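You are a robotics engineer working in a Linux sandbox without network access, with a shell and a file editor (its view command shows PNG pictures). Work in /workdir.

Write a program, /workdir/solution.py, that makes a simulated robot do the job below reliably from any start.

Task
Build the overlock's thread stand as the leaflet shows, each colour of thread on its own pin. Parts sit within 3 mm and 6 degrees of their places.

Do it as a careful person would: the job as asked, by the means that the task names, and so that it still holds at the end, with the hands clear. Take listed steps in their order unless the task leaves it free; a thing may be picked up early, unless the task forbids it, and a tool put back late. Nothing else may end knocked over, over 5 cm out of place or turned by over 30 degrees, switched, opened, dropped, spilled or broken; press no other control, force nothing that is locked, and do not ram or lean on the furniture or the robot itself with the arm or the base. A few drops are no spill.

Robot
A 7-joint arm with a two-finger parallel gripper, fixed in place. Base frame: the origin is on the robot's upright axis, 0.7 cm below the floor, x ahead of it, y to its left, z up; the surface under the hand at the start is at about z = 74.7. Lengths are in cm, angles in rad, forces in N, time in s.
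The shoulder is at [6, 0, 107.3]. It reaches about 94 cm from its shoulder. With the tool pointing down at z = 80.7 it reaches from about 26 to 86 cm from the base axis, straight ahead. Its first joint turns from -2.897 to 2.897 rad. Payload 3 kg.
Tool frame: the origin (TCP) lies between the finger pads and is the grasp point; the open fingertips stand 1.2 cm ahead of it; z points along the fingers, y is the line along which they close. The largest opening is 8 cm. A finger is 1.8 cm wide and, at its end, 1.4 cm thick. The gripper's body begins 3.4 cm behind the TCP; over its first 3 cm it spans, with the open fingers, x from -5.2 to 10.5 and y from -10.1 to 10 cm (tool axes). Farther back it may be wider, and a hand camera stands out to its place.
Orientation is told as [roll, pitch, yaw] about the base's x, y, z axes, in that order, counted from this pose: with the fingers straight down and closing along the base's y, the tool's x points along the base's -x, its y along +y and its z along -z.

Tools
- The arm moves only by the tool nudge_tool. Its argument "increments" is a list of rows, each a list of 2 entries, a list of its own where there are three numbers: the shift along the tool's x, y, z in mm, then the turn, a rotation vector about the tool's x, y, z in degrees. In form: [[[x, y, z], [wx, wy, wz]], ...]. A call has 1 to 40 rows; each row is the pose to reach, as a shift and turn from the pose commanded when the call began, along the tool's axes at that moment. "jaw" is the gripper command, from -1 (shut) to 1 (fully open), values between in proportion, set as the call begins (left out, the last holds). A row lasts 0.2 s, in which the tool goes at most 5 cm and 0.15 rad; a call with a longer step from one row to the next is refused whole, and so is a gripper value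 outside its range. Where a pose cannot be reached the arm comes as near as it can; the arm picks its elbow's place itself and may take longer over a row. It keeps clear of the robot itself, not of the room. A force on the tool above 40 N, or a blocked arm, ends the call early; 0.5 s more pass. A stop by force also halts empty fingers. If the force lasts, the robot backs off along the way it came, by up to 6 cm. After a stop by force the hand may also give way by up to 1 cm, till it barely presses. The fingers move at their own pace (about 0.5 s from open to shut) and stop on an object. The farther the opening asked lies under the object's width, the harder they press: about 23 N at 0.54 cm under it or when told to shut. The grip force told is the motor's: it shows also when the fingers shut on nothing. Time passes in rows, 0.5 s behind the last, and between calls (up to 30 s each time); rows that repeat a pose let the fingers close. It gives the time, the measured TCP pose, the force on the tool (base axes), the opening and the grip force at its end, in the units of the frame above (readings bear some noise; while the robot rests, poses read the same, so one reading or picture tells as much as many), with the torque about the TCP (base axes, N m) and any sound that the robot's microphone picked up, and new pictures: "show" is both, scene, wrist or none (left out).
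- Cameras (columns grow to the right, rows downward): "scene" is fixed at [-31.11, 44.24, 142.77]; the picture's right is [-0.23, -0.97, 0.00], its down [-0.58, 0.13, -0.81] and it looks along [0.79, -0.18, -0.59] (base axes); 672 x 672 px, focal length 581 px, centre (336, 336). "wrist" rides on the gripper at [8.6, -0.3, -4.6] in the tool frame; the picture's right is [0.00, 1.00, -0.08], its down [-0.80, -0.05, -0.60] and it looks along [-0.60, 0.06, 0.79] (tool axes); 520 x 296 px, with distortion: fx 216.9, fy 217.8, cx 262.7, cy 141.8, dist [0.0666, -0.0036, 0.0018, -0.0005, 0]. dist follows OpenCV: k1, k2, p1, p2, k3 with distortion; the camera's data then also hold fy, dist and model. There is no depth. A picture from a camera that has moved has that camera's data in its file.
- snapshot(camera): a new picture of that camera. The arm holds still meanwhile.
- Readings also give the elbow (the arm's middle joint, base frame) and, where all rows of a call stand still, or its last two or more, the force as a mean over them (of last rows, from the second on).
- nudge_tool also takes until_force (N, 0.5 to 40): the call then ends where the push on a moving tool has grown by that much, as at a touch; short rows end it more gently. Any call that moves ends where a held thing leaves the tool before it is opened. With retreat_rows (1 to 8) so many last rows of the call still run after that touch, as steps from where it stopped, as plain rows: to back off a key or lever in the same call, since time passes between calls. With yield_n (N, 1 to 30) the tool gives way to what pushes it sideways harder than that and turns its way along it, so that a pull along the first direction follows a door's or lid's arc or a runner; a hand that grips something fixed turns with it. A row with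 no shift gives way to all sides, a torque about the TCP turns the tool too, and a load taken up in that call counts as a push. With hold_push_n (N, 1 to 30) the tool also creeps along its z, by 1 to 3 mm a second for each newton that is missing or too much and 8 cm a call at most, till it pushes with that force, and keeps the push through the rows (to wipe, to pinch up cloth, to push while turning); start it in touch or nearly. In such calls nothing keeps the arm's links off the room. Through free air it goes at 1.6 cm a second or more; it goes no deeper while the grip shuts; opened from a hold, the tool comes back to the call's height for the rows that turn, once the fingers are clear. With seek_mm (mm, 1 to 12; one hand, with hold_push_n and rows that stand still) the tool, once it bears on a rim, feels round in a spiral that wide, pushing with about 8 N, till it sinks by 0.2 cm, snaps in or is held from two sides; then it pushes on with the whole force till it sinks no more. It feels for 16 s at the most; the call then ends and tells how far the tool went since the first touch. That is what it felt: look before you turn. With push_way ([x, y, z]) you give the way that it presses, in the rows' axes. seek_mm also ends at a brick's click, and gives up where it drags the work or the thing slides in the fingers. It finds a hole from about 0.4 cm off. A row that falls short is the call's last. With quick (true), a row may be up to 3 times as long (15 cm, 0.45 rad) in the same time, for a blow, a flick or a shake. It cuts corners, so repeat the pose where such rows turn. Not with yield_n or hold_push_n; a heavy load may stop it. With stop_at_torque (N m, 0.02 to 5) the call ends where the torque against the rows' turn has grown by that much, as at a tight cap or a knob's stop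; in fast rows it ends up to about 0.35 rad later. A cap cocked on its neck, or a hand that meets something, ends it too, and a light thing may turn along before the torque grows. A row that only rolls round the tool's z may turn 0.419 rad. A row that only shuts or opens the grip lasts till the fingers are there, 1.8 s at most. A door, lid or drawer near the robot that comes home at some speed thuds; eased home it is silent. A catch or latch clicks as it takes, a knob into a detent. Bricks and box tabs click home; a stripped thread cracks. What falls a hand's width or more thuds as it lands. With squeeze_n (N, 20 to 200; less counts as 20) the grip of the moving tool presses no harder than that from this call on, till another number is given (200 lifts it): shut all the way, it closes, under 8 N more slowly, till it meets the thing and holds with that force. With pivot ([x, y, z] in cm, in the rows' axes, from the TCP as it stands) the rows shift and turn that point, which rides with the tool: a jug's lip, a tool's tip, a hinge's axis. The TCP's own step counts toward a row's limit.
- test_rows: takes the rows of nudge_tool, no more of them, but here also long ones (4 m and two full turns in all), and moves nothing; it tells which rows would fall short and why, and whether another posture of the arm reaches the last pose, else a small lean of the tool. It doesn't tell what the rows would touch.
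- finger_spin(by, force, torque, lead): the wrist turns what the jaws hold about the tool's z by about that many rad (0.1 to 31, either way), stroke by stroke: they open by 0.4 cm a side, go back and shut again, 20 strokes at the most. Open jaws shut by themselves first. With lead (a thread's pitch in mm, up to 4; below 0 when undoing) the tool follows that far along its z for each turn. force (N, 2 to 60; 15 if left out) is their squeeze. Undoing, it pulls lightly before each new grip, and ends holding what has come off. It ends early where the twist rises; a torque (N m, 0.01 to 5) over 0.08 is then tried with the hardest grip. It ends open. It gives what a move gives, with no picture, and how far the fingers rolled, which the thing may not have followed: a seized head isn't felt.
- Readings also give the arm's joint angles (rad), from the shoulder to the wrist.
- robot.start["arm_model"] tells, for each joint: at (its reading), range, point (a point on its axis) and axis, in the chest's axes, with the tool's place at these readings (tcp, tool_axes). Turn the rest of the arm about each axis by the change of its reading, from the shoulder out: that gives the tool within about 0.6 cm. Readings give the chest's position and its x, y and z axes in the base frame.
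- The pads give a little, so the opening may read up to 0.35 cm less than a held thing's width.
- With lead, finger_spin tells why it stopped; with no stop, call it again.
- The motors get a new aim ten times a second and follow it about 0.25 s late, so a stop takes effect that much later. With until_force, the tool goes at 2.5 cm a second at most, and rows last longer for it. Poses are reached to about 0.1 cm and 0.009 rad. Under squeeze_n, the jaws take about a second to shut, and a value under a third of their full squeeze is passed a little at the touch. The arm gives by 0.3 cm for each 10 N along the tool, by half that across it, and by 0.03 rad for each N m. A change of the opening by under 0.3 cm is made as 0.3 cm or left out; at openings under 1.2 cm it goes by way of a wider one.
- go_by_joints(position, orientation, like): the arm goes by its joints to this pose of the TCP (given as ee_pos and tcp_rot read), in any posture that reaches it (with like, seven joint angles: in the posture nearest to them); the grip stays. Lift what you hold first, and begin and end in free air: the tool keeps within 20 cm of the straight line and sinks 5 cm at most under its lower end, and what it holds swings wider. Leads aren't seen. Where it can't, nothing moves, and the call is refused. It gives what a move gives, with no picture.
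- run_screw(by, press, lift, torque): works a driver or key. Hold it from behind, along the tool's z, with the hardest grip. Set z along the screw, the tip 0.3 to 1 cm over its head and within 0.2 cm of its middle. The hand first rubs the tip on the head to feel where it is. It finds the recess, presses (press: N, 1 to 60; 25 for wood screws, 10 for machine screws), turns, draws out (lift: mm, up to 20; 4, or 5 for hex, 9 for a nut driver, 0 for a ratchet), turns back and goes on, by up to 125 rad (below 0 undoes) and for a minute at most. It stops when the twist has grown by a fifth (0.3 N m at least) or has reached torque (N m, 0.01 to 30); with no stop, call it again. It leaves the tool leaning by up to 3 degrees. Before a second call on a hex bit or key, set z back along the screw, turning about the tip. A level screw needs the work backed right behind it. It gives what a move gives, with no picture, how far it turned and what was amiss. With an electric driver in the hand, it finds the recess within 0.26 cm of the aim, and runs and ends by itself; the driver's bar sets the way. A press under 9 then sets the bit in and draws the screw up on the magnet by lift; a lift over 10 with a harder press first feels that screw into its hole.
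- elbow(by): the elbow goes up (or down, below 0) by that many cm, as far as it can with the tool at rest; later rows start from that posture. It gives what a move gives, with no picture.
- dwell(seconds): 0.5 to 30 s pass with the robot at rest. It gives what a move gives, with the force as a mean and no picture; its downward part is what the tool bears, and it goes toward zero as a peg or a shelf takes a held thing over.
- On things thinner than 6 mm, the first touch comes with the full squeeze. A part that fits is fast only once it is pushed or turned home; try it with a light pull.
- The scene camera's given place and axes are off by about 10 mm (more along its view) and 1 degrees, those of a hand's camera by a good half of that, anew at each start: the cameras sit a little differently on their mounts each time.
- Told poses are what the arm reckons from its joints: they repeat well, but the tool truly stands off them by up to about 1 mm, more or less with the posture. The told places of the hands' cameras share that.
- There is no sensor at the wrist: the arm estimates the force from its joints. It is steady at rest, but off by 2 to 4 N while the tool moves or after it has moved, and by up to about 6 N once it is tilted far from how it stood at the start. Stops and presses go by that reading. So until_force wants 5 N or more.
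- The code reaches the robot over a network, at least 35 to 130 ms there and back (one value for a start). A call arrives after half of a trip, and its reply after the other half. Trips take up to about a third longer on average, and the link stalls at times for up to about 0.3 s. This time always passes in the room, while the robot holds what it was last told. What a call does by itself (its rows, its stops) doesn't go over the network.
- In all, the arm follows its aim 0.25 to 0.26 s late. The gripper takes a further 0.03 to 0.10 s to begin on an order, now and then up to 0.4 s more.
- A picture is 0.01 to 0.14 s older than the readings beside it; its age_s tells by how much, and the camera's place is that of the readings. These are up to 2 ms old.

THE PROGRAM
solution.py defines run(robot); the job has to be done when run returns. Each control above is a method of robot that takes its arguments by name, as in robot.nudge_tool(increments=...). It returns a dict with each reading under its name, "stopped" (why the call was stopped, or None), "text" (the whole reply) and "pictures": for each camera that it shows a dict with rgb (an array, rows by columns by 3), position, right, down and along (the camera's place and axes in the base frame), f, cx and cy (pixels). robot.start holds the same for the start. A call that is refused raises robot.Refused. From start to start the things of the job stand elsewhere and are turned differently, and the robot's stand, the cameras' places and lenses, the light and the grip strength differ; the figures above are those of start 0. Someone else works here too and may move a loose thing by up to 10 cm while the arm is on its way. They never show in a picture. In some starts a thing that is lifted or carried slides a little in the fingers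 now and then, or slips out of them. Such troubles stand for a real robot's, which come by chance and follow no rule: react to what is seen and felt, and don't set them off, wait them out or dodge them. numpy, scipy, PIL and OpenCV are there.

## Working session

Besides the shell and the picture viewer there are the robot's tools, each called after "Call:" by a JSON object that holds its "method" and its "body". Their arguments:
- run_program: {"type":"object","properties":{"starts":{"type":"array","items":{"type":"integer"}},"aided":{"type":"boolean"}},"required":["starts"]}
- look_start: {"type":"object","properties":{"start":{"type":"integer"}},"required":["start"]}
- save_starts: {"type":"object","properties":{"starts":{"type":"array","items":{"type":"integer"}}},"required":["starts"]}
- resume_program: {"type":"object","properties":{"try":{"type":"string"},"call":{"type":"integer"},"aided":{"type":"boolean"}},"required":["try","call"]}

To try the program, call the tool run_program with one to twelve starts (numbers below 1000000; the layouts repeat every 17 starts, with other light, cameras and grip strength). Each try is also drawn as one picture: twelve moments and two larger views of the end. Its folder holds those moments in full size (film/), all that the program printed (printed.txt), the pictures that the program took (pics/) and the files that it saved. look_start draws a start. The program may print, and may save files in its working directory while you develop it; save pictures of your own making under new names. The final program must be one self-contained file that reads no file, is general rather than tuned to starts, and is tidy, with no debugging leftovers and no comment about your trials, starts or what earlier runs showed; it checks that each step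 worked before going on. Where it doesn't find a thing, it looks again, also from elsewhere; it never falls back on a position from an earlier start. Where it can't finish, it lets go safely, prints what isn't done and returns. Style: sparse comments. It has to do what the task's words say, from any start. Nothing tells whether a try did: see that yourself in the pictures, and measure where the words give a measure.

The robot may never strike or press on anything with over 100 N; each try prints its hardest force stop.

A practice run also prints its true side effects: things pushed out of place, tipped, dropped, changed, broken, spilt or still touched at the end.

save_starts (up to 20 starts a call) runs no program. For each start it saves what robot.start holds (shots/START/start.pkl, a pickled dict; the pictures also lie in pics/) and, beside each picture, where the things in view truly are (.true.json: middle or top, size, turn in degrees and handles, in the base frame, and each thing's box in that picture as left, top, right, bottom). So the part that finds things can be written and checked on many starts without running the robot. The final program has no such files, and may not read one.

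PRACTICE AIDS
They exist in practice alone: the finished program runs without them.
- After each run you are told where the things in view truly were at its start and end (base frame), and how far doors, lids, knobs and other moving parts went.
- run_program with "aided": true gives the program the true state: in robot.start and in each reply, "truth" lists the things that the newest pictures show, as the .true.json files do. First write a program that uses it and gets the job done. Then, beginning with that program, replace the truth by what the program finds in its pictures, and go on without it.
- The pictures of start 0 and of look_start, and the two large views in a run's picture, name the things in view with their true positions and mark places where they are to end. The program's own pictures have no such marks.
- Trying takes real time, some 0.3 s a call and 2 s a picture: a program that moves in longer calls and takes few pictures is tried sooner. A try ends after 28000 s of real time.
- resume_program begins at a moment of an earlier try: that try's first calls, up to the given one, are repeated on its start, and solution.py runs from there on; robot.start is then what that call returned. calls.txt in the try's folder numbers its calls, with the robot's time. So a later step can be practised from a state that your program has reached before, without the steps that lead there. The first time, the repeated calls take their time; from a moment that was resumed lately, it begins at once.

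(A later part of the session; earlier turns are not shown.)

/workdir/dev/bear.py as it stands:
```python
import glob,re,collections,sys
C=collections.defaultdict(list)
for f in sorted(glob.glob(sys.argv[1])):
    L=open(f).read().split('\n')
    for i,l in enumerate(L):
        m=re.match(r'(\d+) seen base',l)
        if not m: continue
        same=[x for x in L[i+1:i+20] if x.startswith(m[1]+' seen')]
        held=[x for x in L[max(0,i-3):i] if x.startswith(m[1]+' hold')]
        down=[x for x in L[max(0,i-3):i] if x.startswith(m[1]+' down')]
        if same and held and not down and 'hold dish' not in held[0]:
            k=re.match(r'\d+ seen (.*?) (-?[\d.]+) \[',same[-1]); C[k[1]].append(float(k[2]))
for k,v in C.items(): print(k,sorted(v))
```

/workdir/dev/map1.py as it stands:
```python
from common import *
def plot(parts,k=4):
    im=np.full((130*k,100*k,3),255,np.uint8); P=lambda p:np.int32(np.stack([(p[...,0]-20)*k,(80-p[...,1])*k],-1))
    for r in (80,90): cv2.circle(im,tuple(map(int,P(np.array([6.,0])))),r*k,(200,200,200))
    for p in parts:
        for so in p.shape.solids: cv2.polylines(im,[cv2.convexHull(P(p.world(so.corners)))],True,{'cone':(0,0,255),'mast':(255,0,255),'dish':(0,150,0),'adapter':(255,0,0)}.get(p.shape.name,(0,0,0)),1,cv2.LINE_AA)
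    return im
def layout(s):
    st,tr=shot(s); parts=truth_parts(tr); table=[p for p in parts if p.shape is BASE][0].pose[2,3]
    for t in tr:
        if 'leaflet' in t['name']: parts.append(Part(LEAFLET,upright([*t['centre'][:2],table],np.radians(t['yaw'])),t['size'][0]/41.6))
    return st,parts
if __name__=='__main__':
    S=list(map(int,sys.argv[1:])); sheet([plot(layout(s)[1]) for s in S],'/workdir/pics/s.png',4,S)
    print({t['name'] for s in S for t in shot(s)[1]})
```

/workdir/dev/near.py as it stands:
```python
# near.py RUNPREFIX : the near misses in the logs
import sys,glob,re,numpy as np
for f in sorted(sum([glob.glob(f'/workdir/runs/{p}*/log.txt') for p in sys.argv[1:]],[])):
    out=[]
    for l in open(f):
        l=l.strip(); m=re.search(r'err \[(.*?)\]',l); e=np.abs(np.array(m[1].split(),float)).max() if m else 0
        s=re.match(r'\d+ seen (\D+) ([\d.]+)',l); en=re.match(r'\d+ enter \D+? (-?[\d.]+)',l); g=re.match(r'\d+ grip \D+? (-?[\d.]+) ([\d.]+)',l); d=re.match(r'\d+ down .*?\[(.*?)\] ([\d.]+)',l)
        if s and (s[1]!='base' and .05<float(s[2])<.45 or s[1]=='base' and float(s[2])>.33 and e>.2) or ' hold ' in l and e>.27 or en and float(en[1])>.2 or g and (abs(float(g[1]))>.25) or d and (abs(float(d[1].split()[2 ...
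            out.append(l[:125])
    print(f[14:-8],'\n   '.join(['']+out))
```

Call:
{"method": "run_program", "body": {"starts": [173,174,175,176,177,178,179,180,181,184,185,189], "aided": true}}

```text
start 173: the program ran to its end; ended at 752 s after 404 calls; force stops 0; side effects: none; picture: runs/035_start173/film.png
truly, at the start (base frame, cm): thread stand base middle [54.4, 35.8, 77.4], turned -53.0 degrees; cone dish middle [20.4, 30.8, 73.7], turned 143.0 degrees; cone adapter middle [45.4, 8.9, 75.2], turned -119.0 degrees; overlock cone middle [68.5, 0.0, 77.9], turned 104.0 degrees; cone dish middle [34.6, 20.8, 73.7], turned 115.0 degrees; cone adapter middle [27.0, 43.3, 75.2], turned -40.0 degrees; overlock cone middle [55.3, -3.0, 77.9], turned 56.0 degrees; cone dish middle [37.4, 51.2, 73.7], turned 76.0 degrees; cone adapter middle [34.2, 35.5, 75.2], turned 178.0 degrees; overlock cone middle [74.5, -12.6, 77.9], turned -120.0 degrees; cone dish middle [11.6, 42.3, 73.7], turned -42.0 degrees; cone adapter middle [60.9, 2.3, 75.2], turned -29.0 degrees; overlock cone middle [41.8, 15.2, 77.9], turned 105.0 degrees; square mast middle [74.1, 17.6, 84.4], turned 43.0 degrees; thread guide arm middle [49.8, 20.4, 74.2], turned -44.0 degrees
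truly, at the end (base frame, cm): thread stand base middle [54.4, 35.9, 77.4], turned -53.0 degrees; cone dish middle [46.0, 43.9, 75.1], turned 150.0 degrees; overlock cone middle [46.0, 43.9, 79.7], turned 157.0 degrees; cone dish middle [59.8, 25.6, 75.1], turned -87.0 degrees; overlock cone middle [50.6, 37.8, 79.7], turned -12.0 degrees; cone dish middle [55.2, 31.7, 75.1], turned 69.0 degrees; overlock cone middle [55.3, 31.8, 79.7], turned 157.0 degrees; cone dish middle [50.6, 37.8, 75.1], turned -35.0 degrees; overlock cone middle [59.9, 25.6, 79.7], turned 37.0 degrees; square mast middle [57.2, 38.0, 85.0], turned 37.0 degrees; thread guide arm middle [54.8, 36.2, 94.1], turned -53.0 degrees; leaflet middle [59.2, 60.8, 86.8], turned -52.0 degrees
The leaflet shows: yellow, blue, red, white
The thread stand is built.

start 174: the program ran to its end; ended at 759 s after 421 calls; force stops 0; side effects: none; picture: runs/035_start174/film.png
truly, at the start (base frame, cm): thread stand base middle [45.9, 65.7, 77.5], turned -52.0 degrees; cone dish middle [23.4, 49.3, 73.9], turned 18.0 degrees; cone adapter middle [21.8, 60.7, 75.3], turned 173.0 degrees; overlock cone middle [64.3, 20.4, 78.0], turned -130.0 degrees; cone dish middle [13.6, 51.9, 73.9], turned 14.0 degrees; cone adapter middle [23.8, 66.0, 75.3], turned 45.0 degrees; overlock cone middle [56.0, 42.9, 78.0], turned 47.0 degrees; cone dish middle [5.0, 66.8, 73.9], turned 61.0 degrees; cone adapter middle [36.2, 44.2, 75.3], turned 14.0 degrees; overlock cone middle [59.8, 31.4, 78.0], turned -76.0 degrees; cone dish middle [25.8, 79.2, 73.9], turned 76.0 degrees; cone adapter middle [71.3, 47.2, 75.3], turned -142.0 degrees; overlock cone middle [49.3, 30.5, 78.0], turned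 70.0 degrees; square mast middle [68.1, 56.7, 84.6], turned -14.0 degrees; thread guide arm middle [38.7, 52.3, 74.4], turned -27.0 degrees
truly, at the end (base frame, cm): thread stand base middle [45.9, 65.7, 77.5], turned -52.0 degrees; cone dish middle [37.3, 73.6, 75.2], turned 10.0 degrees; overlock cone middle [37.3, 73.8, 79.8], turned -138.0 degrees; cone dish middle [42.0, 67.6, 75.2], turned 1.0 degrees; overlock cone middle [42.1, 67.7, 79.8], turned 6.0 degrees; cone dish middle [46.8, 61.5, 75.2], turned 53.0 degrees; overlock cone middle [46.8, 61.5, 79.8], turned -8.0 degrees; cone dish middle [51.5, 55.5, 75.2], turned 9.0 degrees; overlock cone middle [51.6, 55.5, 79.8], turned 34.0 degrees; square mast middle [48.7, 67.8, 85.2], turned -52.0 degrees; thread guide arm middle [46.3, 66.0, 94.3], turned -52.0 degrees
The leaflet shows: yellow, red, blue, white
The dish has slipped out.
The dish has to be found again.
The thread stand is built.

start 175: the program ran to its end; ended at 884 s after 459 calls; force stops 0; side effects: none; picture: runs/035_start175/film.png
truly, at the start (base frame, cm): thread stand base middle [70.3, 29.4, 78.0], turned -65.0 degrees; cone dish middle [51.2, 40.6, 74.2], turned 66.0 degrees; cone adapter middle [41.1, 52.8, 75.7], turned 165.0 degrees; overlock cone middle [86.3, -16.3, 78.6], turned -124.0 degrees; cone dish middle [34.9, 40.3, 74.2], turned -36.0 degrees; cone adapter middle [32.1, 51.3, 75.7], turned 90.0 degrees; overlock cone middle [43.3, 18.3, 78.6], turned -30.0 degrees; cone dish middle [40.2, 25.7, 74.2], turned 6.0 degrees; cone adapter middle [70.8, -0.1, 75.7], turned -26.0 degrees; overlock cone middle [90.4, 7.8, 78.6], turned 59.0 degrees; cone dish middle [54.9, 55.5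, 74.2], turned -50.0 degrees; cone adapter middle [50.3, 32.4, 75.7], turned 17.0 degrees; overlock cone middle [58.5, -0.1, 78.6], turned 113.0 degrees; square mast middle [80.1, 5.3, 85.6], turned 142.0 degrees; thread guide arm middle [61.6, 17.0, 74.7], turned -38.0 degrees
truly, at the end (base frame, cm): thread stand base middle [70.3, 29.4, 78.0], turned -65.0 degrees; cone dish middle [66.7, 32.3, 75.6], turned 61.0 degrees; overlock cone middle [63.3, 39.6, 80.5], turned -129.0 degrees; cone dish middle [63.3, 39.6, 75.6], turned -42.0 degrees; overlock cone middle [66.8, 32.2, 80.5], turned -125.0 degrees; cone dish middle [73.7, 17.4, 75.6], turned 2.0 degrees; overlock cone middle [70.2, 24.8, 80.5], turned 99.0 degrees; cone dish middle [70.2, 24.9, 75.6], turned -58.0 degrees; overlock cone middle [73.8, 17.4, 80.5], turned 21.0 degrees; square mast middle [73.7, 31.0, 86.2], turned 115.0 degrees; thread guide arm middle [70.8, 29.6, 95.9], turned -65.0 degrees
The leaflet shows: yellow, blue, red, white
The thread stand is built.

start 176: the program ran to its end; ended at 804 s after 412 calls; force stops 0; side effects: none; picture: runs/035_start176/film.png
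truly, at the start (base frame, cm): thread stand base middle [51.8, 43.5, 78.9], turned -43.0 degrees; cone dish middle [20.7, 66.9, 75.2], turned -149.0 degrees; cone adapter middle [34.6, 17.5, 76.7], turned 26.0 degrees; overlock cone middle [25.6, 33.6, 79.5], turned -136.0 degrees; cone dish middle [5.8, 52.5, 75.2], turned -9.0 degrees; cone adapter middle [33.8, 46.0, 76.7], turned -4.0 degrees; overlock cone middle [44.7, 24.2, 79.5], turned -90.0 degrees; cone dish middle [28.3, 55.0, 75.2], turned 52.0 degrees; cone adapter middle [66.9, 4.6, 76.7], turned -140.0 degrees; overlock cone middle [58.3, 9.7, 79.5], turned -16.0 degrees; cone dish middle [40.5, 71.9, 75.2], turned 127.0 degrees; cone adapter middle [55.1, -1.5, 76.7], turned 63.0 degrees; overlock cone middle [73.7, 31.9, 79.5], turned 97.0 degrees; square mast middle [68.3, 21.8, 86.2], turned 65.0 degrees; thread guide arm middle [45.0, 34.0, 75.7], turned -31.0 degrees
truly, at the end (base frame, cm): thread stand base middle [51.8, 43.5, 78.9], turned -43.0 degrees; cone dish middle [53.4, 39.4, 76.6], turned -147.0 degrees; overlock cone middle [42.0, 50.3, 81.3], turned -134.0 degrees; cone dish middle [41.9, 50.3, 76.6], turned -7.0 degrees; overlock cone middle [47.7, 44.9, 81.3], turned -44.0 degrees; cone dish middle [47.7, 44.9, 76.6], turned 54.0 degrees; overlock cone middle [53.4, 39.5, 81.3], turned -45.0 degrees; cone dish middle [59.2, 34.0, 76.6], turned -170.0 degrees; overlock cone middle [59.2, 34.0, 81.3], turned 24.0 degrees; square mast middle [54.3, 46.2, 86.8], turned 137.0 degrees; thread guide arm middle [52.2, 44.0, 96.2], turned -43.0 degrees
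The leaflet shows: yellow, red, blue, white
The thread stand is built.

start 177: the program ran to its end; ended at 959 s after 495 calls; force stops 0; side effects: none; picture: runs/035_start177/film.png
truly, at the start (base frame, cm): thread stand base middle [41.6, 61.3, 79.3], turned -44.0 degrees; cone dish middle [19.9, 74.4, 75.4], turned -170.0 degrees; cone adapter middle [21.8, 46.6, 77.0], turned -76.0 degrees; overlock cone middle [39.8, 32.6, 79.9], turned -152.0 degrees; cone dish middle [6.1, 71.3, 75.4], turned 63.0 degrees; cone adapter middle [20.3, 37.7, 77.0], turned 177.0 degrees; overlock cone middle [54.9, 27.3, 79.9], turned -59.0 degrees; cone dish middle [2.1, 53.0, 75.4], turned -29.0 degrees; cone adapter middle [56.3, 18.2, 77.0], turned 65.0 degrees; overlock cone middle [33.1, 40.8, 79.9], turned 72.0 degrees; cone dish middle [13.5, 43.1, 75.4], turned 91.0 degrees; cone adapter middle [51.5, 37.5, 77.0], turned 101.0 degrees; overlock cone middle [73.0, 40.7, 79.9], turned -21.0 degrees; square mast middle [63.8, 48.4, 86.9], turned 124.0 degrees; thread guide arm middle [34.2, 50.8, 76.0], turned -41.0 degrees
truly, at the end (base frame, cm): thread stand base middle [41.6, 61.3, 79.3], turned -44.0 degrees; cone dish middle [49.1, 51.4, 76.9], turned -168.0 degrees; overlock cone middle [31.4, 68.5, 81.8], turned -152.0 degrees; cone dish middle [43.2, 57.1, 76.9], turned 64.0 degrees; overlock cone middle [37.3, 62.9, 81.8], turned -13.0 degrees; cone dish middle [37.3, 62.8, 76.9], turned -29.0 degrees; overlock cone middle [43.1, 57.1, 81.8], turned 166.0 degrees; cone dish middle [31.4, 68.5, 76.9], turned 92.0 degrees; overlock cone middle [49.1, 51.4, 81.8], turned 116.0 degrees; square mast middle [44.3, 64.0, 87.5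], turned 136.0 degrees; thread guide arm middle [42.1, 61.7, 97.3], turned -44.0 degrees; leaflet middle [38.4, 88.4, 87.4], turned -33.0 degrees
The leaflet shows: yellow, red, blue, white
The dish has to be found again.
The adapter has slipped out.
The adapter has to be found again.
The adapter has to be found again.
The white cone has slipped out.
The white cone has to be found again.
The thread stand is built.

start 178: the program ran to its end; ended at 767 s after 415 calls; force stops 0; side effects: none; picture: runs/035_start178/film.png
truly, at the start (base frame, cm): thread stand base middle [55.8, 59.4, 78.4], turned -35.0 degrees; cone dish middle [5.3, 56.6, 74.6], turned 24.0 degrees; cone adapter middle [25.0, 73.9, 76.1], turned -92.0 degrees; overlock cone middle [78.7, 21.0, 79.0], turned 74.0 degrees; cone dish middle [33.3, 39.1, 74.6], turned -115.0 degrees; cone adapter middle [20.5, 44.2, 76.1], turned 77.0 degrees; overlock cone middle [72.3, 37.5, 79.0], turned 61.0 degrees; cone dish middle [34.3, 82.0, 74.6], turned 57.0 degrees; cone adapter middle [47.8, 29.2, 76.1], turned 17.0 degrees; overlock cone middle [65.5, 29.2, 79.0], turned 84.0 degrees; cone dish middle [16.6, 73.4, 74.6], turned 177.0 degrees; cone adapter middle [32.3, 67.0, 76.1], turned 18.0 degrees; overlock cone middle [61.2, 19.9, 79.0], turned -160.0 degrees; square mast middle [82.5, 49.7, 85.9], turned 108.0 degrees; thread guide arm middle [47.2, 46.0, 75.1], turned -42.0 degrees
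truly, at the end (base frame, cm): thread stand base middle [55.8, 59.4, 78.4], turned -35.0 degrees; cone dish middle [51.4, 60.1, 76.0], turned 18.0 degrees; overlock cone middle [44.7, 64.9, 80.9], turned 68.0 degrees; cone dish middle [44.7, 64.8, 76.0], turned -120.0 degrees; overlock cone middle [51.5, 60.2, 80.9], turned -19.0 degrees; cone dish middle [64.7, 50.8, 76.0], turned 7.0 degrees; overlock cone middle [58.0, 55.5, 80.9], turned 79.0 degrees; cone dish middle [58.0, 55.5, 76.0], turned 172.0 degrees; overlock cone middle [64.8, 50.9, 80.9], turned 105.0 degrees; square mast middle [58.0, 62.5, 86.6], turned 145.0 degrees; thread guide arm middle [56.1, 59.9, 96.2], turned -35.0 degrees
The leaflet shows: yellow, red, blue, white
The dish has to be found again.
The thread stand is built.

start 179: the program ran to its end; ended at 747 s after 389 calls; force stops 0; side effects: none; picture: runs/035_start179/film.png
truly, at the start (base frame, cm): thread stand base middle [71.6, 24.7, 78.7], turned -43.0 degrees; cone dish middle [45.3, 51.3, 74.7], turned -78.0 degrees; cone adapter middle [47.4, 10.9, 76.4], turned -79.0 degrees; overlock cone middle [48.2, 4.2, 79.3], turned 58.0 degrees; cone dish middle [49.9, 43.5, 74.7], turned 117.0 degrees; cone adapter middle [74.0, 0.3, 76.4], turned 26.0 degrees; overlock cone middle [77.2, -27.2, 79.3], turned 80.0 degrees; cone dish middle [43.5, 37.9, 74.7], turned -97.0 degrees; cone adapter middle [65.7, -7.9, 76.4], turned -141.0 degrees; overlock cone middle [70.0, -12.4, 79.3], turned 160.0 degrees; cone dish middle [38.5, 19.6, 74.7], turned -62.0 degrees; cone adapter middle [72.4, -17.9, 76.4], turned 92.0 degrees; overlock cone middle [92.6, -8.0, 79.3], turned 143.0 degrees; square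 mast middle [86.5, 4.7, 86.4], turned -21.0 degrees; thread guide arm middle [58.9, 16.2, 75.3], turned -66.0 degrees
truly, at the end (base frame, cm): thread stand base middle [71.6, 24.7, 78.7], turned -43.0 degrees; cone dish middle [79.5, 14.7, 76.2], turned 164.0 degrees; overlock cone middle [60.9, 31.8, 81.2], turned 60.0 degrees; cone dish middle [73.2, 20.4, 76.2], turned 120.0 degrees; overlock cone middle [67.1, 26.1, 81.2], turned -173.0 degrees; cone dish middle [67.2, 26.1, 76.2], turned -95.0 degrees; overlock cone middle [73.3, 20.4, 81.2], turned 162.0 degrees; cone dish middle [61.0, 31.8, 76.2], turned -60.0 degrees; overlock cone middle [79.5, 14.9, 81.2], turned 145.0 degrees; square mast middle [74.2, 27.6, 87.1], turned -43.0 degrees; thread guide arm middle [72.0, 25.2, 97.0], turned -43.0 degrees
The leaflet shows: yellow, blue, red, white
The thread stand is built.

start 180: the program ran to its end; ended at 832 s after 422 calls; force stops 0; side effects: none; picture: runs/035_start180/film.png
truly, at the start (base frame, cm): thread stand base middle [74.4, 23.8, 78.0], turned -67.0 degrees; cone dish middle [49.0, 38.5, 74.1], turned 131.0 degrees; cone adapter middle [40.7, 30.4, 75.7], turned 89.0 degrees; overlock cone middle [79.1, -9.7, 78.6], turned 100.0 degrees; cone dish middle [33.6, 44.8, 74.1], turned -34.0 degrees; cone adapter middle [78.2, 3.3, 75.7], turned -144.0 degrees; overlock cone middle [92.4, 19.6, 78.6], turned -99.0 degrees; cone dish middle [56.3, 46.7, 74.1], turned -40.0 degrees; cone adapter middle [55.4, 0.5, 75.7], turned -68.0 degrees; overlock cone middle [51.7, 14.5, 78.6], turned 34.0 degrees; cone dish middle [45.4, 23.8, 74.1], turned 116.0 degrees; cone adapter middle [89.4, -9.9, 75.7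], turned -12.0 degrees; overlock cone middle [70.5, -13.0, 78.6], turned -130.0 degrees; square mast middle [90.4, 3.3, 85.6], turned 47.0 degrees; thread guide arm middle [62.8, 17.6, 74.6], turned -47.0 degrees
truly, at the end (base frame, cm): thread stand base middle [74.4, 23.8, 78.0], turned -67.0 degrees; cone dish middle [74.2, 19.3, 75.6], turned 125.0 degrees; overlock cone middle [67.7, 34.5, 80.5], turned 93.0 degrees; cone dish middle [70.9, 26.8, 75.6], turned -40.0 degrees; overlock cone middle [70.9, 26.9, 80.5], turned 135.0 degrees; cone dish middle [77.5, 11.7, 75.6], turned -47.0 degrees; overlock cone middle [74.2, 19.3, 80.5], turned 28.0 degrees; cone dish middle [67.6, 34.4, 75.6], turned 110.0 degrees; overlock cone middle [77.5, 11.7, 80.5], turned -167.0 degrees; square mast middle [77.9, 25.4, 86.3], turned 113.0 degrees; thread guide arm middle [74.9, 24.1, 96.1], turned -67.0 degrees
The leaflet shows: yellow, red, blue, white
The adapter has to be found again.
The thread stand is built.

start 181: the program ran to its end; ended at 752 s after 409 calls; force stops 0; side effects: none; picture: runs/035_start181/film.png
truly, at the start (base frame, cm): thread stand base middle [42.1, 52.3, 77.4], turned -21.0 degrees; cone dish middle [16.4, 50.8, 73.6], turned -20.0 degrees; cone adapter middle [9.6, 67.6, 75.1], turned -154.0 degrees; overlock cone middle [60.5, 8.3, 78.0], turned 156.0 degrees; cone dish middle [5.9, 56.5, 73.6], turned -99.0 degrees; cone adapter middle [20.4, 30.4, 75.1], turned 54.0 degrees; overlock cone middle [40.5, 16.9, 78.0], turned -89.0 degrees; cone dish middle [18.2, 71.5, 73.6], turned 139.0 degrees; cone adapter middle [25.8, 35.3, 75.1], turned -9.0 degrees; overlock cone middle [67.8, 42.4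, 78.0], turned 145.0 degrees; cone dish middle [14.2, 40.0, 73.6], turned 12.0 degrees; cone adapter middle [34.8, 26.5, 75.1], turned -156.0 degrees; overlock cone middle [50.7, 21.0, 78.0], turned -115.0 degrees; square mast middle [60.1, 35.8, 84.8], turned 124.0 degrees; thread guide arm middle [36.3, 38.2, 74.1], turned -38.0 degrees; mast block middle [60.1, 35.8, 74.5], turned -47.0 degrees
truly, at the end (base frame, cm): thread stand base middle [42.1, 52.3, 77.4], turned -21.0 degrees; cone dish middle [37.7, 51.9, 75.0], turned -26.0 degrees; overlock cone middle [30.2, 54.8, 79.8], turned 31.0 degrees; cone dish middle [45.3, 49.1, 75.0], turned -105.0 degrees; overlock cone middle [37.8, 52.0, 79.8], turned -95.0 degrees; cone dish middle [52.7, 46.3, 75.0], turned -107.0 degrees; overlock cone middle [45.2, 49.1, 79.8], turned 109.0 degrees; cone dish middle [30.2, 54.8, 75.0], turned 126.0 degrees; overlock cone middle [52.9, 46.3, 79.8], turned -121.0 degrees; square mast middle [43.4, 55.8, 85.4], turned 69.0 degrees; thread guide arm middle [42.3, 52.9, 94.9], turned -21.0 degrees
The leaflet shows: yellow, red, blue, white
The thread stand is built.

start 184: the program ran to its end; ended at 710 s after 377 calls; force stops 0; side effects: none; picture: runs/035_start184/film.png
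truly, at the start (base frame, cm): thread stand base middle [37.0, 59.0, 78.7], turned 160.0 degrees; cone dish middle [14.3, 59.0, 75.0], turned 137.0 degrees; cone adapter middle [27.1, 30.9, 76.5], turned 111.0 degrees; overlock cone middle [74.7, 49.3, 79.2], turned -77.0 degrees; cone dish middle [6.9, 53.5, 75.0], turned 47.0 degrees; cone adapter middle [44.5, 28.1, 76.5], turned -153.0 degrees; overlock cone middle [57.6, 14.6, 79.2], turned 153.0 degrees; cone dish middle [15.1, 68.5, 75.0], turned 179.0 degrees; cone adapter middle [58.6, 37.2, 76.5], turned 84.0 degrees; overlock cone middle [75.4, 37.4, 79.2], turned 173.0 degrees; cone dish middle [16.7, 46.7, 75.0], turned -51.0 degrees; cone adapter middle [53.3, 47.2, 76.5], turned 100.0 degrees; overlock cone middle [57.6, 22.6, 79.2], turned 57.0 degrees; square mast middle [64.2, 52.4, 85.7], turned 117.0 degrees; thread guide arm middle [40.0, 43.2, 75.5], turned -24.0 degrees
truly, at the end (base frame, cm): thread stand base middle [37.0, 59.0, 78.7], turned 160.0 degrees; cone dish middle [34.1, 62.0, 76.4], turned 132.0 degrees; cone adapter middle [48.5, 56.7, 78.3], turned -149.0 degrees; overlock cone middle [81.1, 51.3, 76.8], turned -75.0 degrees; cone dish middle [41.3, 59.4, 76.4], turned 43.0 degrees; overlock cone middle [41.2, 59.4, 81.0], turned 147.0 degrees; cone dish middle [27.0, 64.7, 76.4], turned 173.0 degrees; overlock cone middle [34.2, 62.1, 81.0], turned 107.0 degrees; cone dish middle [48.5, 56.7, 76.4], turned -59.0 degrees; overlock cone middle [26.9, 64.7, 81.0], turned -114.0 degrees; square mast middle [64.2, 52.4, 85.7], turned 117.0 degrees; thread guide arm middle [40.0, 43.2, 75.5], turned -24.0 degrees; leaflet middle [79.0, 66.5, 88.3], turned 149.0 degrees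; mast block middle [64.2, 52.4, 75.9], turned -55.0 degrees
The leaflet shows: yellow, red, blue, white
The dish has to be found again.
The yellow cone has slipped out.
The yellow cone has to be found again.
Stopped, as the yellow cone can't be reached. Not done: cones, mast, guide arm.

start 185: the program ran to its end; ended at 848 s after 432 calls; force stops 0; side effects: none; picture: runs/035_start185/film.png
truly, at the start (base frame, cm): thread stand base middle [52.6, 59.8, 77.5], turned -25.0 degrees; cone dish middle [23.9, 75.4, 74.1], turned 177.0 degrees; cone adapter middle [31.6, 48.3, 75.5], turned 45.0 degrees; overlock cone middle [49.7, 31.0, 78.0], turned -56.0 degrees; cone dish middle [28.2, 64.5, 74.1], turned -165.0 degrees; cone adapter middle [59.9, 37.8, 75.5], turned -147.0 degrees; overlock cone middle [81.2, 44.2, 78.0], turned -46.0 degrees; cone dish middle [21.7, 54.6, 74.1], turned -25.0 degrees; cone adapter middle [50.0, 18.4, 75.5], turned 146.0 degrees; overlock cone middle [59.4, 28.1, 78.0], turned 57.0 degrees; cone dish middle [24.5, 40.3, 74.1], turned 90.0 degrees; cone adapter middle [59.3, 13.7, 75.5], turned 37.0 degrees; overlock cone middle [36.1, 41.7, 78.0], turned 99.0 degrees; square mast middle [66.2, 32.4, 84.2], turned 120.0 degrees; thread guide arm middle [46.6, 48.6, 74.5], turned -29.0 degrees; mast block middle [66.2, 32.4, 74.9], turned -60.0 degrees
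truly, at the end (base frame, cm): thread stand base middle [52.6, 59.8, 77.5], turned -25.0 degrees; cone dish middle [61.8, 53.7, 75.4], turned 78.0 degrees; overlock cone middle [42.1, 62.8, 79.7], turned -50.0 degrees; cone dish middle [55.2, 56.7, 75.4], turned -159.0 degrees; overlock cone middle [48.6, 59.7, 79.7], turned -27.0 degrees; cone dish middle [48.6, 59.7, 75.4], turned 100.0 degrees; overlock cone middle [55.2, 56.8, 79.7], turned -178.0 degrees; cone dish middle [42.0, 62.7, 75.4], turned 96.0 degrees; overlock cone middle [61.7, 53.8, 79.7], turned -94.0 degrees; square mast middle [54.0, 62.8, 84.8], turned -115.0 degrees; thread guide arm middle [52.8, 60.3, 93.4], turned -25.0 degrees
The leaflet shows: yellow, blue, red, white
The blue cone has slipped out.
The blue cone has to be found again.
The thread stand is built.

start 189: the program ran to its end; ended at 787 s after 413 calls; force stops 0; side effects: none; picture: runs/035_start189/film.png
truly, at the start (base frame, cm): thread stand base middle [79.0, -7.0, 78.0], turned -86.0 degrees; cone dish middle [53.4, -26.8, 74.4], turned 180.0 degrees; cone adapter middle [77.5, 12.3, 75.9], turned -168.0 degrees; overlock cone middle [79.1, -44.8, 78.6], turned 144.0 degrees; cone dish middle [77.0, 19.1, 74.4], turned 76.0 degrees; cone adapter middle [49.2, -36.8, 75.9], turned 113.0 degrees; overlock cone middle [57.0, -50.7, 78.6], turned -109.0 degrees; cone dish middle [57.1, 20.7, 74.4], turned -88.0 degrees; cone adapter middle [56.9, -6.9, 75.9], turned -61.0 degrees; overlock cone middle [58.2, -36.5, 78.6], turned -81.0 degrees; cone dish middle [54.9, 9.1, 74.4], turned 161.0 degrees; cone adapter middle [85.6, -27.7, 75.9], turned 159.0 degrees; overlock cone middle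 [45.1, -42.3, 78.6], turned -141.0 degrees; square mast middle [65.0, -31.3, 85.1], turned 107.0 degrees; thread guide arm middle [64.0, -7.0, 74.9], turned -104.0 degrees
truly, at the end (base frame, cm): thread stand base middle [79.0, -7.0, 78.0], turned -86.0 degrees; cone dish middle [76.9, -3.2, 75.8], turned -176.0 degrees; overlock cone middle [76.3, 4.4, 80.3], turned 89.0 degrees; cone dish middle [78.0, -18.5, 75.8], turned 21.0 degrees; overlock cone middle [77.0, -3.2, 80.3], turned -105.0 degrees; cone dish middle [77.4, -10.9, 75.8], turned -83.0 degrees; overlock cone middle [77.4, -10.9, 80.3], turned -77.0 degrees; cone dish middle [76.3, 4.4, 75.8], turned 165.0 degrees; overlock cone middle [78.0, -18.4, 80.3], turned -77.0 degrees; square mast middle [82.5, -6.7, 85.7], turned 4.0 degrees; thread guide arm middle [79.5, -6.9, 94.7], turned -86.0 degrees; leaflet middle [100.4, 8.0, 87.2], turned -96.0 degrees
The leaflet shows: yellow, red, blue, white
The thread stand is built.
```

```bash
cd /workdir; grep -hE 'pressed|down guide' runs/035_*/log.txt | cut -c1-140; python dev/bear.py 'runs/035_*/log.txt'; python dev/near.py 035 | cut -c1-150 | head -60
```

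```text
396 pressed 0 -0.15 [-1.2 -1.  -0.5] True
397 down guide arm 0.0 [ 0.01 -0.01 -0.14] 0.005 [-1.3 -0.8 -1.4]
413 pressed 0 -0.13 [ 0.2 -1.5 22.4] False
414 down guide arm 0.0 [ 0.04  0.11 -0.11] 0.014 [ 0.2 -1.5 22.4]
451 pressed 0 -0.15 [-2.7 -1.2  3.2] True
452 down guide arm 0.0 [ 0.02 -0.09 -0.12] 0.003 [-1.9 -1.6  0.5]
404 pressed 0 -0.13 [0.6 0.3 3.3] True
405 down guide arm 0.0 [-0.07 -0.08 -0.14] 0.006 [0.3 1.5 1.8]
487 pressed 0 -0.15 [-0.4  0.1  0.9] True
488 down guide arm 0.0 [-0.01  0.06 -0.12] 0.002 [-0.3  0.1  0.8]
407 pressed 0 -0.15 [0.8 0.  0.3] True
408 down guide arm 0.0 [-0.09 -0.07 -0.12] 0.006 [1.  0.1 2.1]
381 pressed 0 -0.1 [-1.4  0.1  3.3] True
382 down guide arm 0.0 [ 0.09  0.08 -0.1 ] 0.007 [-1.  -0.5  2.3]
414 pressed 0 -0.05 [-2.8 -0.7 -0.8] True
415 down guide arm 0.0 [ 0.14  0.1  -0.07] 0.004 [-2.8 -0.2 -2. ]
401 pressed 0 -0.06 [1.8 0.1 1.8] True
402 down guide arm 0.0 [ 0.1   0.16 -0.08] 0.014 [1.8 0.1 0.5]
424 pressed 0 -0.11 [-1.9 -0.8  1.2] True
425 down guide arm 0.0 [ 0.21  0.19 -0.09] 0.004 [-2.  -0.9 -0.1]
405 pressed 0 -0.12 [ 0.1 -2.   2.5] True
406 down guide arm 0.0 [ 0.14 -0.01 -0.12] 0.01 [ 0.  -1.9  1.4]
dish [0.76, 0.77, 0.78, 0.78, 0.79, 0.8, 0.81, 0.81, 0.81, 0.82, 0.82, 0.83, 0.83, 0.83, 0.83, 0.83, 0.83, 0.83, 0.83, 0.83, 0.83, 0.84, 0.84, 0.84, 0.84, 0.85, 0.85, 0.85, 0.85, 0.85, 0.85, 0.85, 0.86, 0.86, 0.86, 0.86, 0.86, 0.86, 0.86, 0.86, 0.87, 0.88, 0.88, 0.88, 0.9, 0.91, 0.92, 0.92]
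adapter [0.57, 0.61, 0.62, 0.62, 0.63, 0.63, 0.66, 0.67, 0.67, 0.69, 0.69, 0.69, 0.7, 0.73, 0.74, 0.76, 0.77, 0.79, 0.79, 0.81, 0.81, 0.85, 0.87, 0.88, 0.89, 0.9, 0.91]
mast [0.69, 0.72, 0.76, 0.78, 0.79, 0.79, 0.79, 0.8]
035_start173 
   117 enter dish 0.78 [-3.  -1.7  0.7] [0. 0. 0.]
   146 enter dish 0.76 [-1.  -1.1 -0.3] [0. 0. 0.]
   150 enter dish 0.69 [-0.6 -0.5 -1. ] [0.07 0.   0.  ]
   202 seen base 0.44 [-0.11 -0.02] | err [-0.24  0.09 -0.11] tilt 0.0/0 yaw 0.1
   245 enter adapter 0.7 [-0.1 -1.4 -0.9] [0. 0. 0.]
035_start174 
   88 STOP stopped in row 5: the held thing left the tool; the commanded pose is now the measured one
   88 >> TROUBLE the arm was held up
   138 enter dish 0.73 [ 1.6 -0.1  1. ] [0. 0. 0.]
   214 enter adapter 0.59 [ 0.7 -1.9 -1.5] [0. 0. 0.]
035_start175 
   281 down white cone 0.0 [ 0.02 -0.01  0.26] 0.001 [-3.1  0.8  1. ]
   318 hold mast 0.83 0.83 67 0.66 SLID 5 | err [-0.   0.1  0.3] tilt 0.1/0 yaw 0.5
   323 hold mast 0.76 0.76 67 0.66  0 | err [0.08 0.07 0.31] tilt 0.1/0 yaw 0.6
   323 down mast 0.0 [ 0.07 -0.    0.32] 0.003 [-1.9  0.3  0.1]
   365 hold mast 0.68 0.68 67 0.66  0 | err [-0.38 -0.11 -0.26] tilt 0.5/1 yaw 0.2
   367 hold mast 0.56 0.62 69 0.68 SLID 9 | err [-0.53 -0.2  -0.63] tilt 0.5/1 yaw 0.1
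   369 hold mast 0.54 0.54 69 0.68  0 | err [-0.65 -0.2  -0.57] tilt 0.8/2 yaw 0.1
   373 enter mast 0.46 [-3.5 -0.1  5.3] [0. 0. 0.]
   376 hold mast 0.47 0.62 71 0.7 SLID 34 | err [-0.11  0.01 -0.48] tilt 4.1/2 yaw 0.3
   378 hold mast 0.71 0.71 69 0.59  0 | err [-0.16 -0.02 -0.52] tilt 0.1/2 yaw 0.3
   382 enter mast 0.52 [-1.4  0.1  7. ] [0.07 0.   0.  ]
   385 hold mast 0.79 0.79 69 0.59  0 | err [-0.14 -0.01 -0.46] tilt 0.1/2 yaw 0.5
   389 enter mast 0.5 [-3.4  1.1  5.7] [-0.03  0.06  0.  ]
   392 hold mast 0.62 0.62 69 0.59  0 | err [-0.22 -0.09 -0.52] tilt 0.6/2 yaw 0.5
   396 enter mast 0.49 [-2.8 -0.7  4.9] [-0.04 -0.06  0.  ]
   399 hold mast 0.76 0.77 72 0.62 SLID 7 | err [-0.23 -0.07 -0.53] tilt 0.6/2 yaw 0.5
   403 enter mast 0.45 [-1.8 -1.   4.8] [-0.15 -0.   -0.  ]
   440 enter guide arm 0.97 [-1.9 -0.1 13.8] [0. 0. 0.]
035_start176 
   94 enter dish 0.73 [ 1.4 -1.2  2.8] [0. 0. 0.]
   120 enter dish 0.74 [ 0.3 -0.3  4.8] [0. 0. 0.]
   151 enter dish 0.69 [ 0.6 -1.1  2.9] [0. 0. 0.]
   155 enter dish 0.67 [-1.9 -0.2  4.7] [0.07 0.   0.  ]
   369 hold mast 0.81 0.81 77 0.66  0 | err [-0.23 -0.33 -0.14] tilt 0.9/0 yaw -0.1
035_start177 
   87 grip dish -6.06 2.5 tilt 0
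   89 >> TROUBLE the grip on the dish failed
   147 seen guide arm 0.39 [-0.07 -0.02] | err [ 0.05  0.07 -0.15] tilt 0.0/0 yaw -0.1
   206 enter adapter 0.71 [ 1.1  0.7 -1. ] [0. 0. 0.]
   227 STOP stopped in row 5: the held thing left the tool; the commanded pose is now the measured one
   227 >> TROUBLE the arm was held up
   261 enter adapter 0.72 [ 3.4 -1.2  0.2] [0. 0. 0.]
   295 seen adapter 0.06 [-0.18  0.06] | err [ 1.4   1.32 -0.09] tilt 0.0/0
   297 seen adapter 0.09 [-0.05 -0.35] | err [ 1.53  0.91 -0.09] tilt 0.0/0
   403 STOP stopped in row 9: the held thing left the tool; the commanded pose is now the measured one
   403 >> TROUBLE the arm was held up
035_start178 
   112 grip dish -5.99 2.9 tilt 0
   114 >> TROUBLE the grip on the dish failed
035_start179 
035_start180 
   95 enter dish 0.78 [-1.9 -0.8 -1.2] [0. 0. 0.]
   212 grip adapter -2.54 3.9 tilt 0
   214 >> TROUBLE the grip on the adapter failed
   403 enter guide arm 1.06 [-4.   0.7 13.2] [0. 0. 0.]
035_start181 
   94 enter dish 0.71 [ 0.2 -0.6  0.2] [0. 0. 0.]
   170 enter adapter 0.68 [ 0.6 -0.3 -0.2] [0. 0. 0.]
```

```bash
cd /workdir; tail -22 runs/035_start184/log.txt | cut -c1-160; cat dev/stuck.py | head -40; cat dev/plan2.py | head -40; cat dev/lk.py
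```

```text
321 seen yellow cone 0.87 [-0.04  0.05] | err [ 0.15  0.04 -0.  ] tilt 0.0/0
324 grip blue cone -0.01 2.2 tilt 0
329 hold blue cone 0.66 0.66 37 0.37  0 | err [ 0.04  0.01 -0.01] tilt 0.3/1
329 seen base 0.67 [-0.03 -0.  ] | err [ 0.14  0.01 -0.04] tilt 0.0/0 yaw -0.3
331 hold blue cone 0.7 0.7 36 0.36  0 | err [-0.03 -0.04 -0.03] tilt 0.3/1
332 enter blue cone 0.02 [-0.5 -1.8  0. ] [0. 0. 0.]
335 hold blue cone 0.8 0.8 30 0.3  0 | err [ 0.03 -0.02 -0.04] tilt 0.1/0
335 down blue cone 0.0 [ 0.06  0.04 -0.01] 0.003 [-1.  -1.1  0.9]
335 seen base 0.58 [ 0.03 -0.04] | err [ 0.17 -0.03 -0.04] tilt 0.0/0 yaw -0.6
339 seen blue cone 0.83 [0.08 0.06] | err [ 0.05  0.01 -0.03] tilt 0.0/0
344 seen yellow cone 0.82 [-0.12 -0.  ] | err [ 0.07 -0.01 -0.  ] tilt 0.0/0
347 grip yellow cone -0.01 5.7 tilt 45
349 STOP stopped in row 9: the held thing left the tool; the commanded pose is now the measured one
349 SOUND heard: thud
349 >> TROUBLE the arm was held up
350 >> The yellow cone has slipped out.
352 >> The yellow cone has to be found again.
360 found yellow cone [81.18 51.22 76.88] 0.7 8 | err [ 0.08 -0.08  0.08] tilt 92.2/91
376 found yellow cone [81.18 51.22 76.72] 0.88 9 | err [ 0.08 -0.08 -0.08] tilt 94.0/91
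376 seen mast 0.79 [-0.05 -0.09] | err [ 0.01 -0.11  0.05] tilt 0.0/0 yaw -0.0
376 >> Stopped, as the yellow cone can't be reached. Not done: cones, mast, guide arm.
377 real 598 cpu 55
# plans the way out for the parts of the lost-part episodes
from eps import *
import traceback
def builder_of(e,b):
    class R: start=e['start']
    B=Builder(R); B.bench=b; B.base=b.all(BASE)[0]; B.seats=seats_on(B.base); B.threads=e['s']['threads']
    B.mounted={p:min(B.seats[s],key=lambda seat:distance(seat.pose,p.pose)) for s in STEPS for p in b.mounted if p.shape is s}
    def move(g):
        print('  move',g.part,'cost',round(g.cost,1),g.grip.point,'z',g.stop.pose[:3,2].round(1),'up',g.seat.pose[2,2].round(1),'SEAT' if g.seat.carrier else ''); g.part.pose=g.seat.pose; B.mounted.pop(g.part,None); return True
    def shove(p,stop,shift):
        print('  shove',shift.round(1),'cost',round(stop.cost,1),'z',stop.pose[:3,2].round(1),'at',(stop.pose[:3,3]-p.middle()).round(1),'axis',p.pose[:3,2].round(1)); p.pose=shifted(p.pose,shift)
    B.move=move; B.shove=shove
    return B
if __name__=='__main__':
  for f in sorted(glob.glob('/workdir/eps/*.pkl')):
    if not any(s in f for s in sys.argv[1].split(',')): continue
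    e,b,p,views,t=episode(f)
    if t is None or (t['tilt']<3 and len(sys.argv)<3): continue
    if 'pose' not in e:
        e['pose']=b.find_again(p,b.survey([v for v,x in zip(views,e['truths']) if x is None or np.abs(np.subtract(x['centre'],t['centre'])).max()<.3],np.array(t['centre']),18),()); pickle.dump(e,open(f,'wb'))
    if e['pose'] is None: print(f[13:-4],p,'NOT FOUND'); continue
    p.pose=e['pose']; b.parts.append(p); B=builder_of(e,b)
    print(f[13:-4],p,t['tilt'],'in base axes',B.base.local(p.middle()).round(1),flush=True)
    seat=B.seats[CONE][B.threads.index(p.colour)] if p.shape is CONE else (B.free_seats(p.shape) or B.seats[p.shape])[0]
    t0=time.time()
    for i in range(6):
        try: B.install({p:seat})
        except DeadEnd as x: print('  DEAD',x); break
        if p in B.mounted: break
    else: print('  LOOP')
    if time.time()-t0>20: print('  took',round(time.time()-t0))
from map1 import *
class R:
    def __init__(s,st): s.start=st
class Fake(Builder):
    def __init__(s,n,tweak=None):
        st,parts=layout(n); Builder.__init__(s,R(st)); b=s.bench=Bench.__new__(Bench); b.parts=parts; s.base=b.all(BASE)[0]
        if not b.all(BLOCK): m=b.all(MAST)[0]; parts.append(Part(BLOCK,shifted(m.pose,-UP*.8*m.scale),m.scale))
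        b.centre=s.centre.copy(); b.centre[2]=s.base.pose[2,3]; b.scale=s.base.scale
        g=np.mgrid[-20:100:2,-80:80:2,0:1].reshape(3,-1).T+UP*b.table
        b.spots=g[abs(wrap(np.arctan2(g[:,1],g[:,0]-6)-s.bearing(s.centre)))<.9]; s.out=[]
        s.threads=list(np.random.permutation(list(THREADS)))
        for p,c in zip(b.all(CONE),THREADS): p.colour=c
    def explore(s): pass
    def inspect(s): pass
    def look_at(s,*a): return []
    def move(s,g):
        p=g.part; h=inverse(p.pose)@g.stop.pose
        s.out.append(('' if g.seat.carrier else 'PARK' if g.seat.pose[2,2]>.9 else 'LAY')+f"{p.shape.name[0]}{g.cost:.0f}"+(f"/{np.degrees(np.arctan2(h[2,0],-h[2,2])):.0f}" if abs(h[2,0])>.05 else '')+(f"g{p.shape.grips.index(g.grip)}" if g.grip.cost else ''))
        p.pose=g.seat.pose; return True
if __name__=='__main__':
  import builtins,common; common.print=lambda *a:None
  for n in map(int,sys.argv[1:]):
    t0=time.time(); f=Fake(n)
    try: f.build()
    except Trouble as e: f.out.append(str(e))
    print(n,' '.join(f.out),round(time.time()-t0),flush=True)
# lk.py RUN:call[:x,y,z] ... -> pics/s.png with the believed parts drawn
from common import *
ims=[];names=[];cache={}
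for a in sys.argv[1:]:
    r,i,*roi=a.split(':'); r=r.replace('_','_start')
    if r not in cache: cache[r]={k.i:k for k in looks(r)}
    for j in map(int,i.split(',')):
        k=cache[r][j]
        ims.append(draw(k.view,k.parts+([k.held] if k.held else []),4,(eval(roi[0]),320)) if roi else draw(k.view,k.parts+([k.held] if k.held else []),1.5)); names.append(f'{r} {j}')
sheet(ims,'/workdir/pics/s.png',4 if ims[0].shape[1]<400 else 2,names)
```

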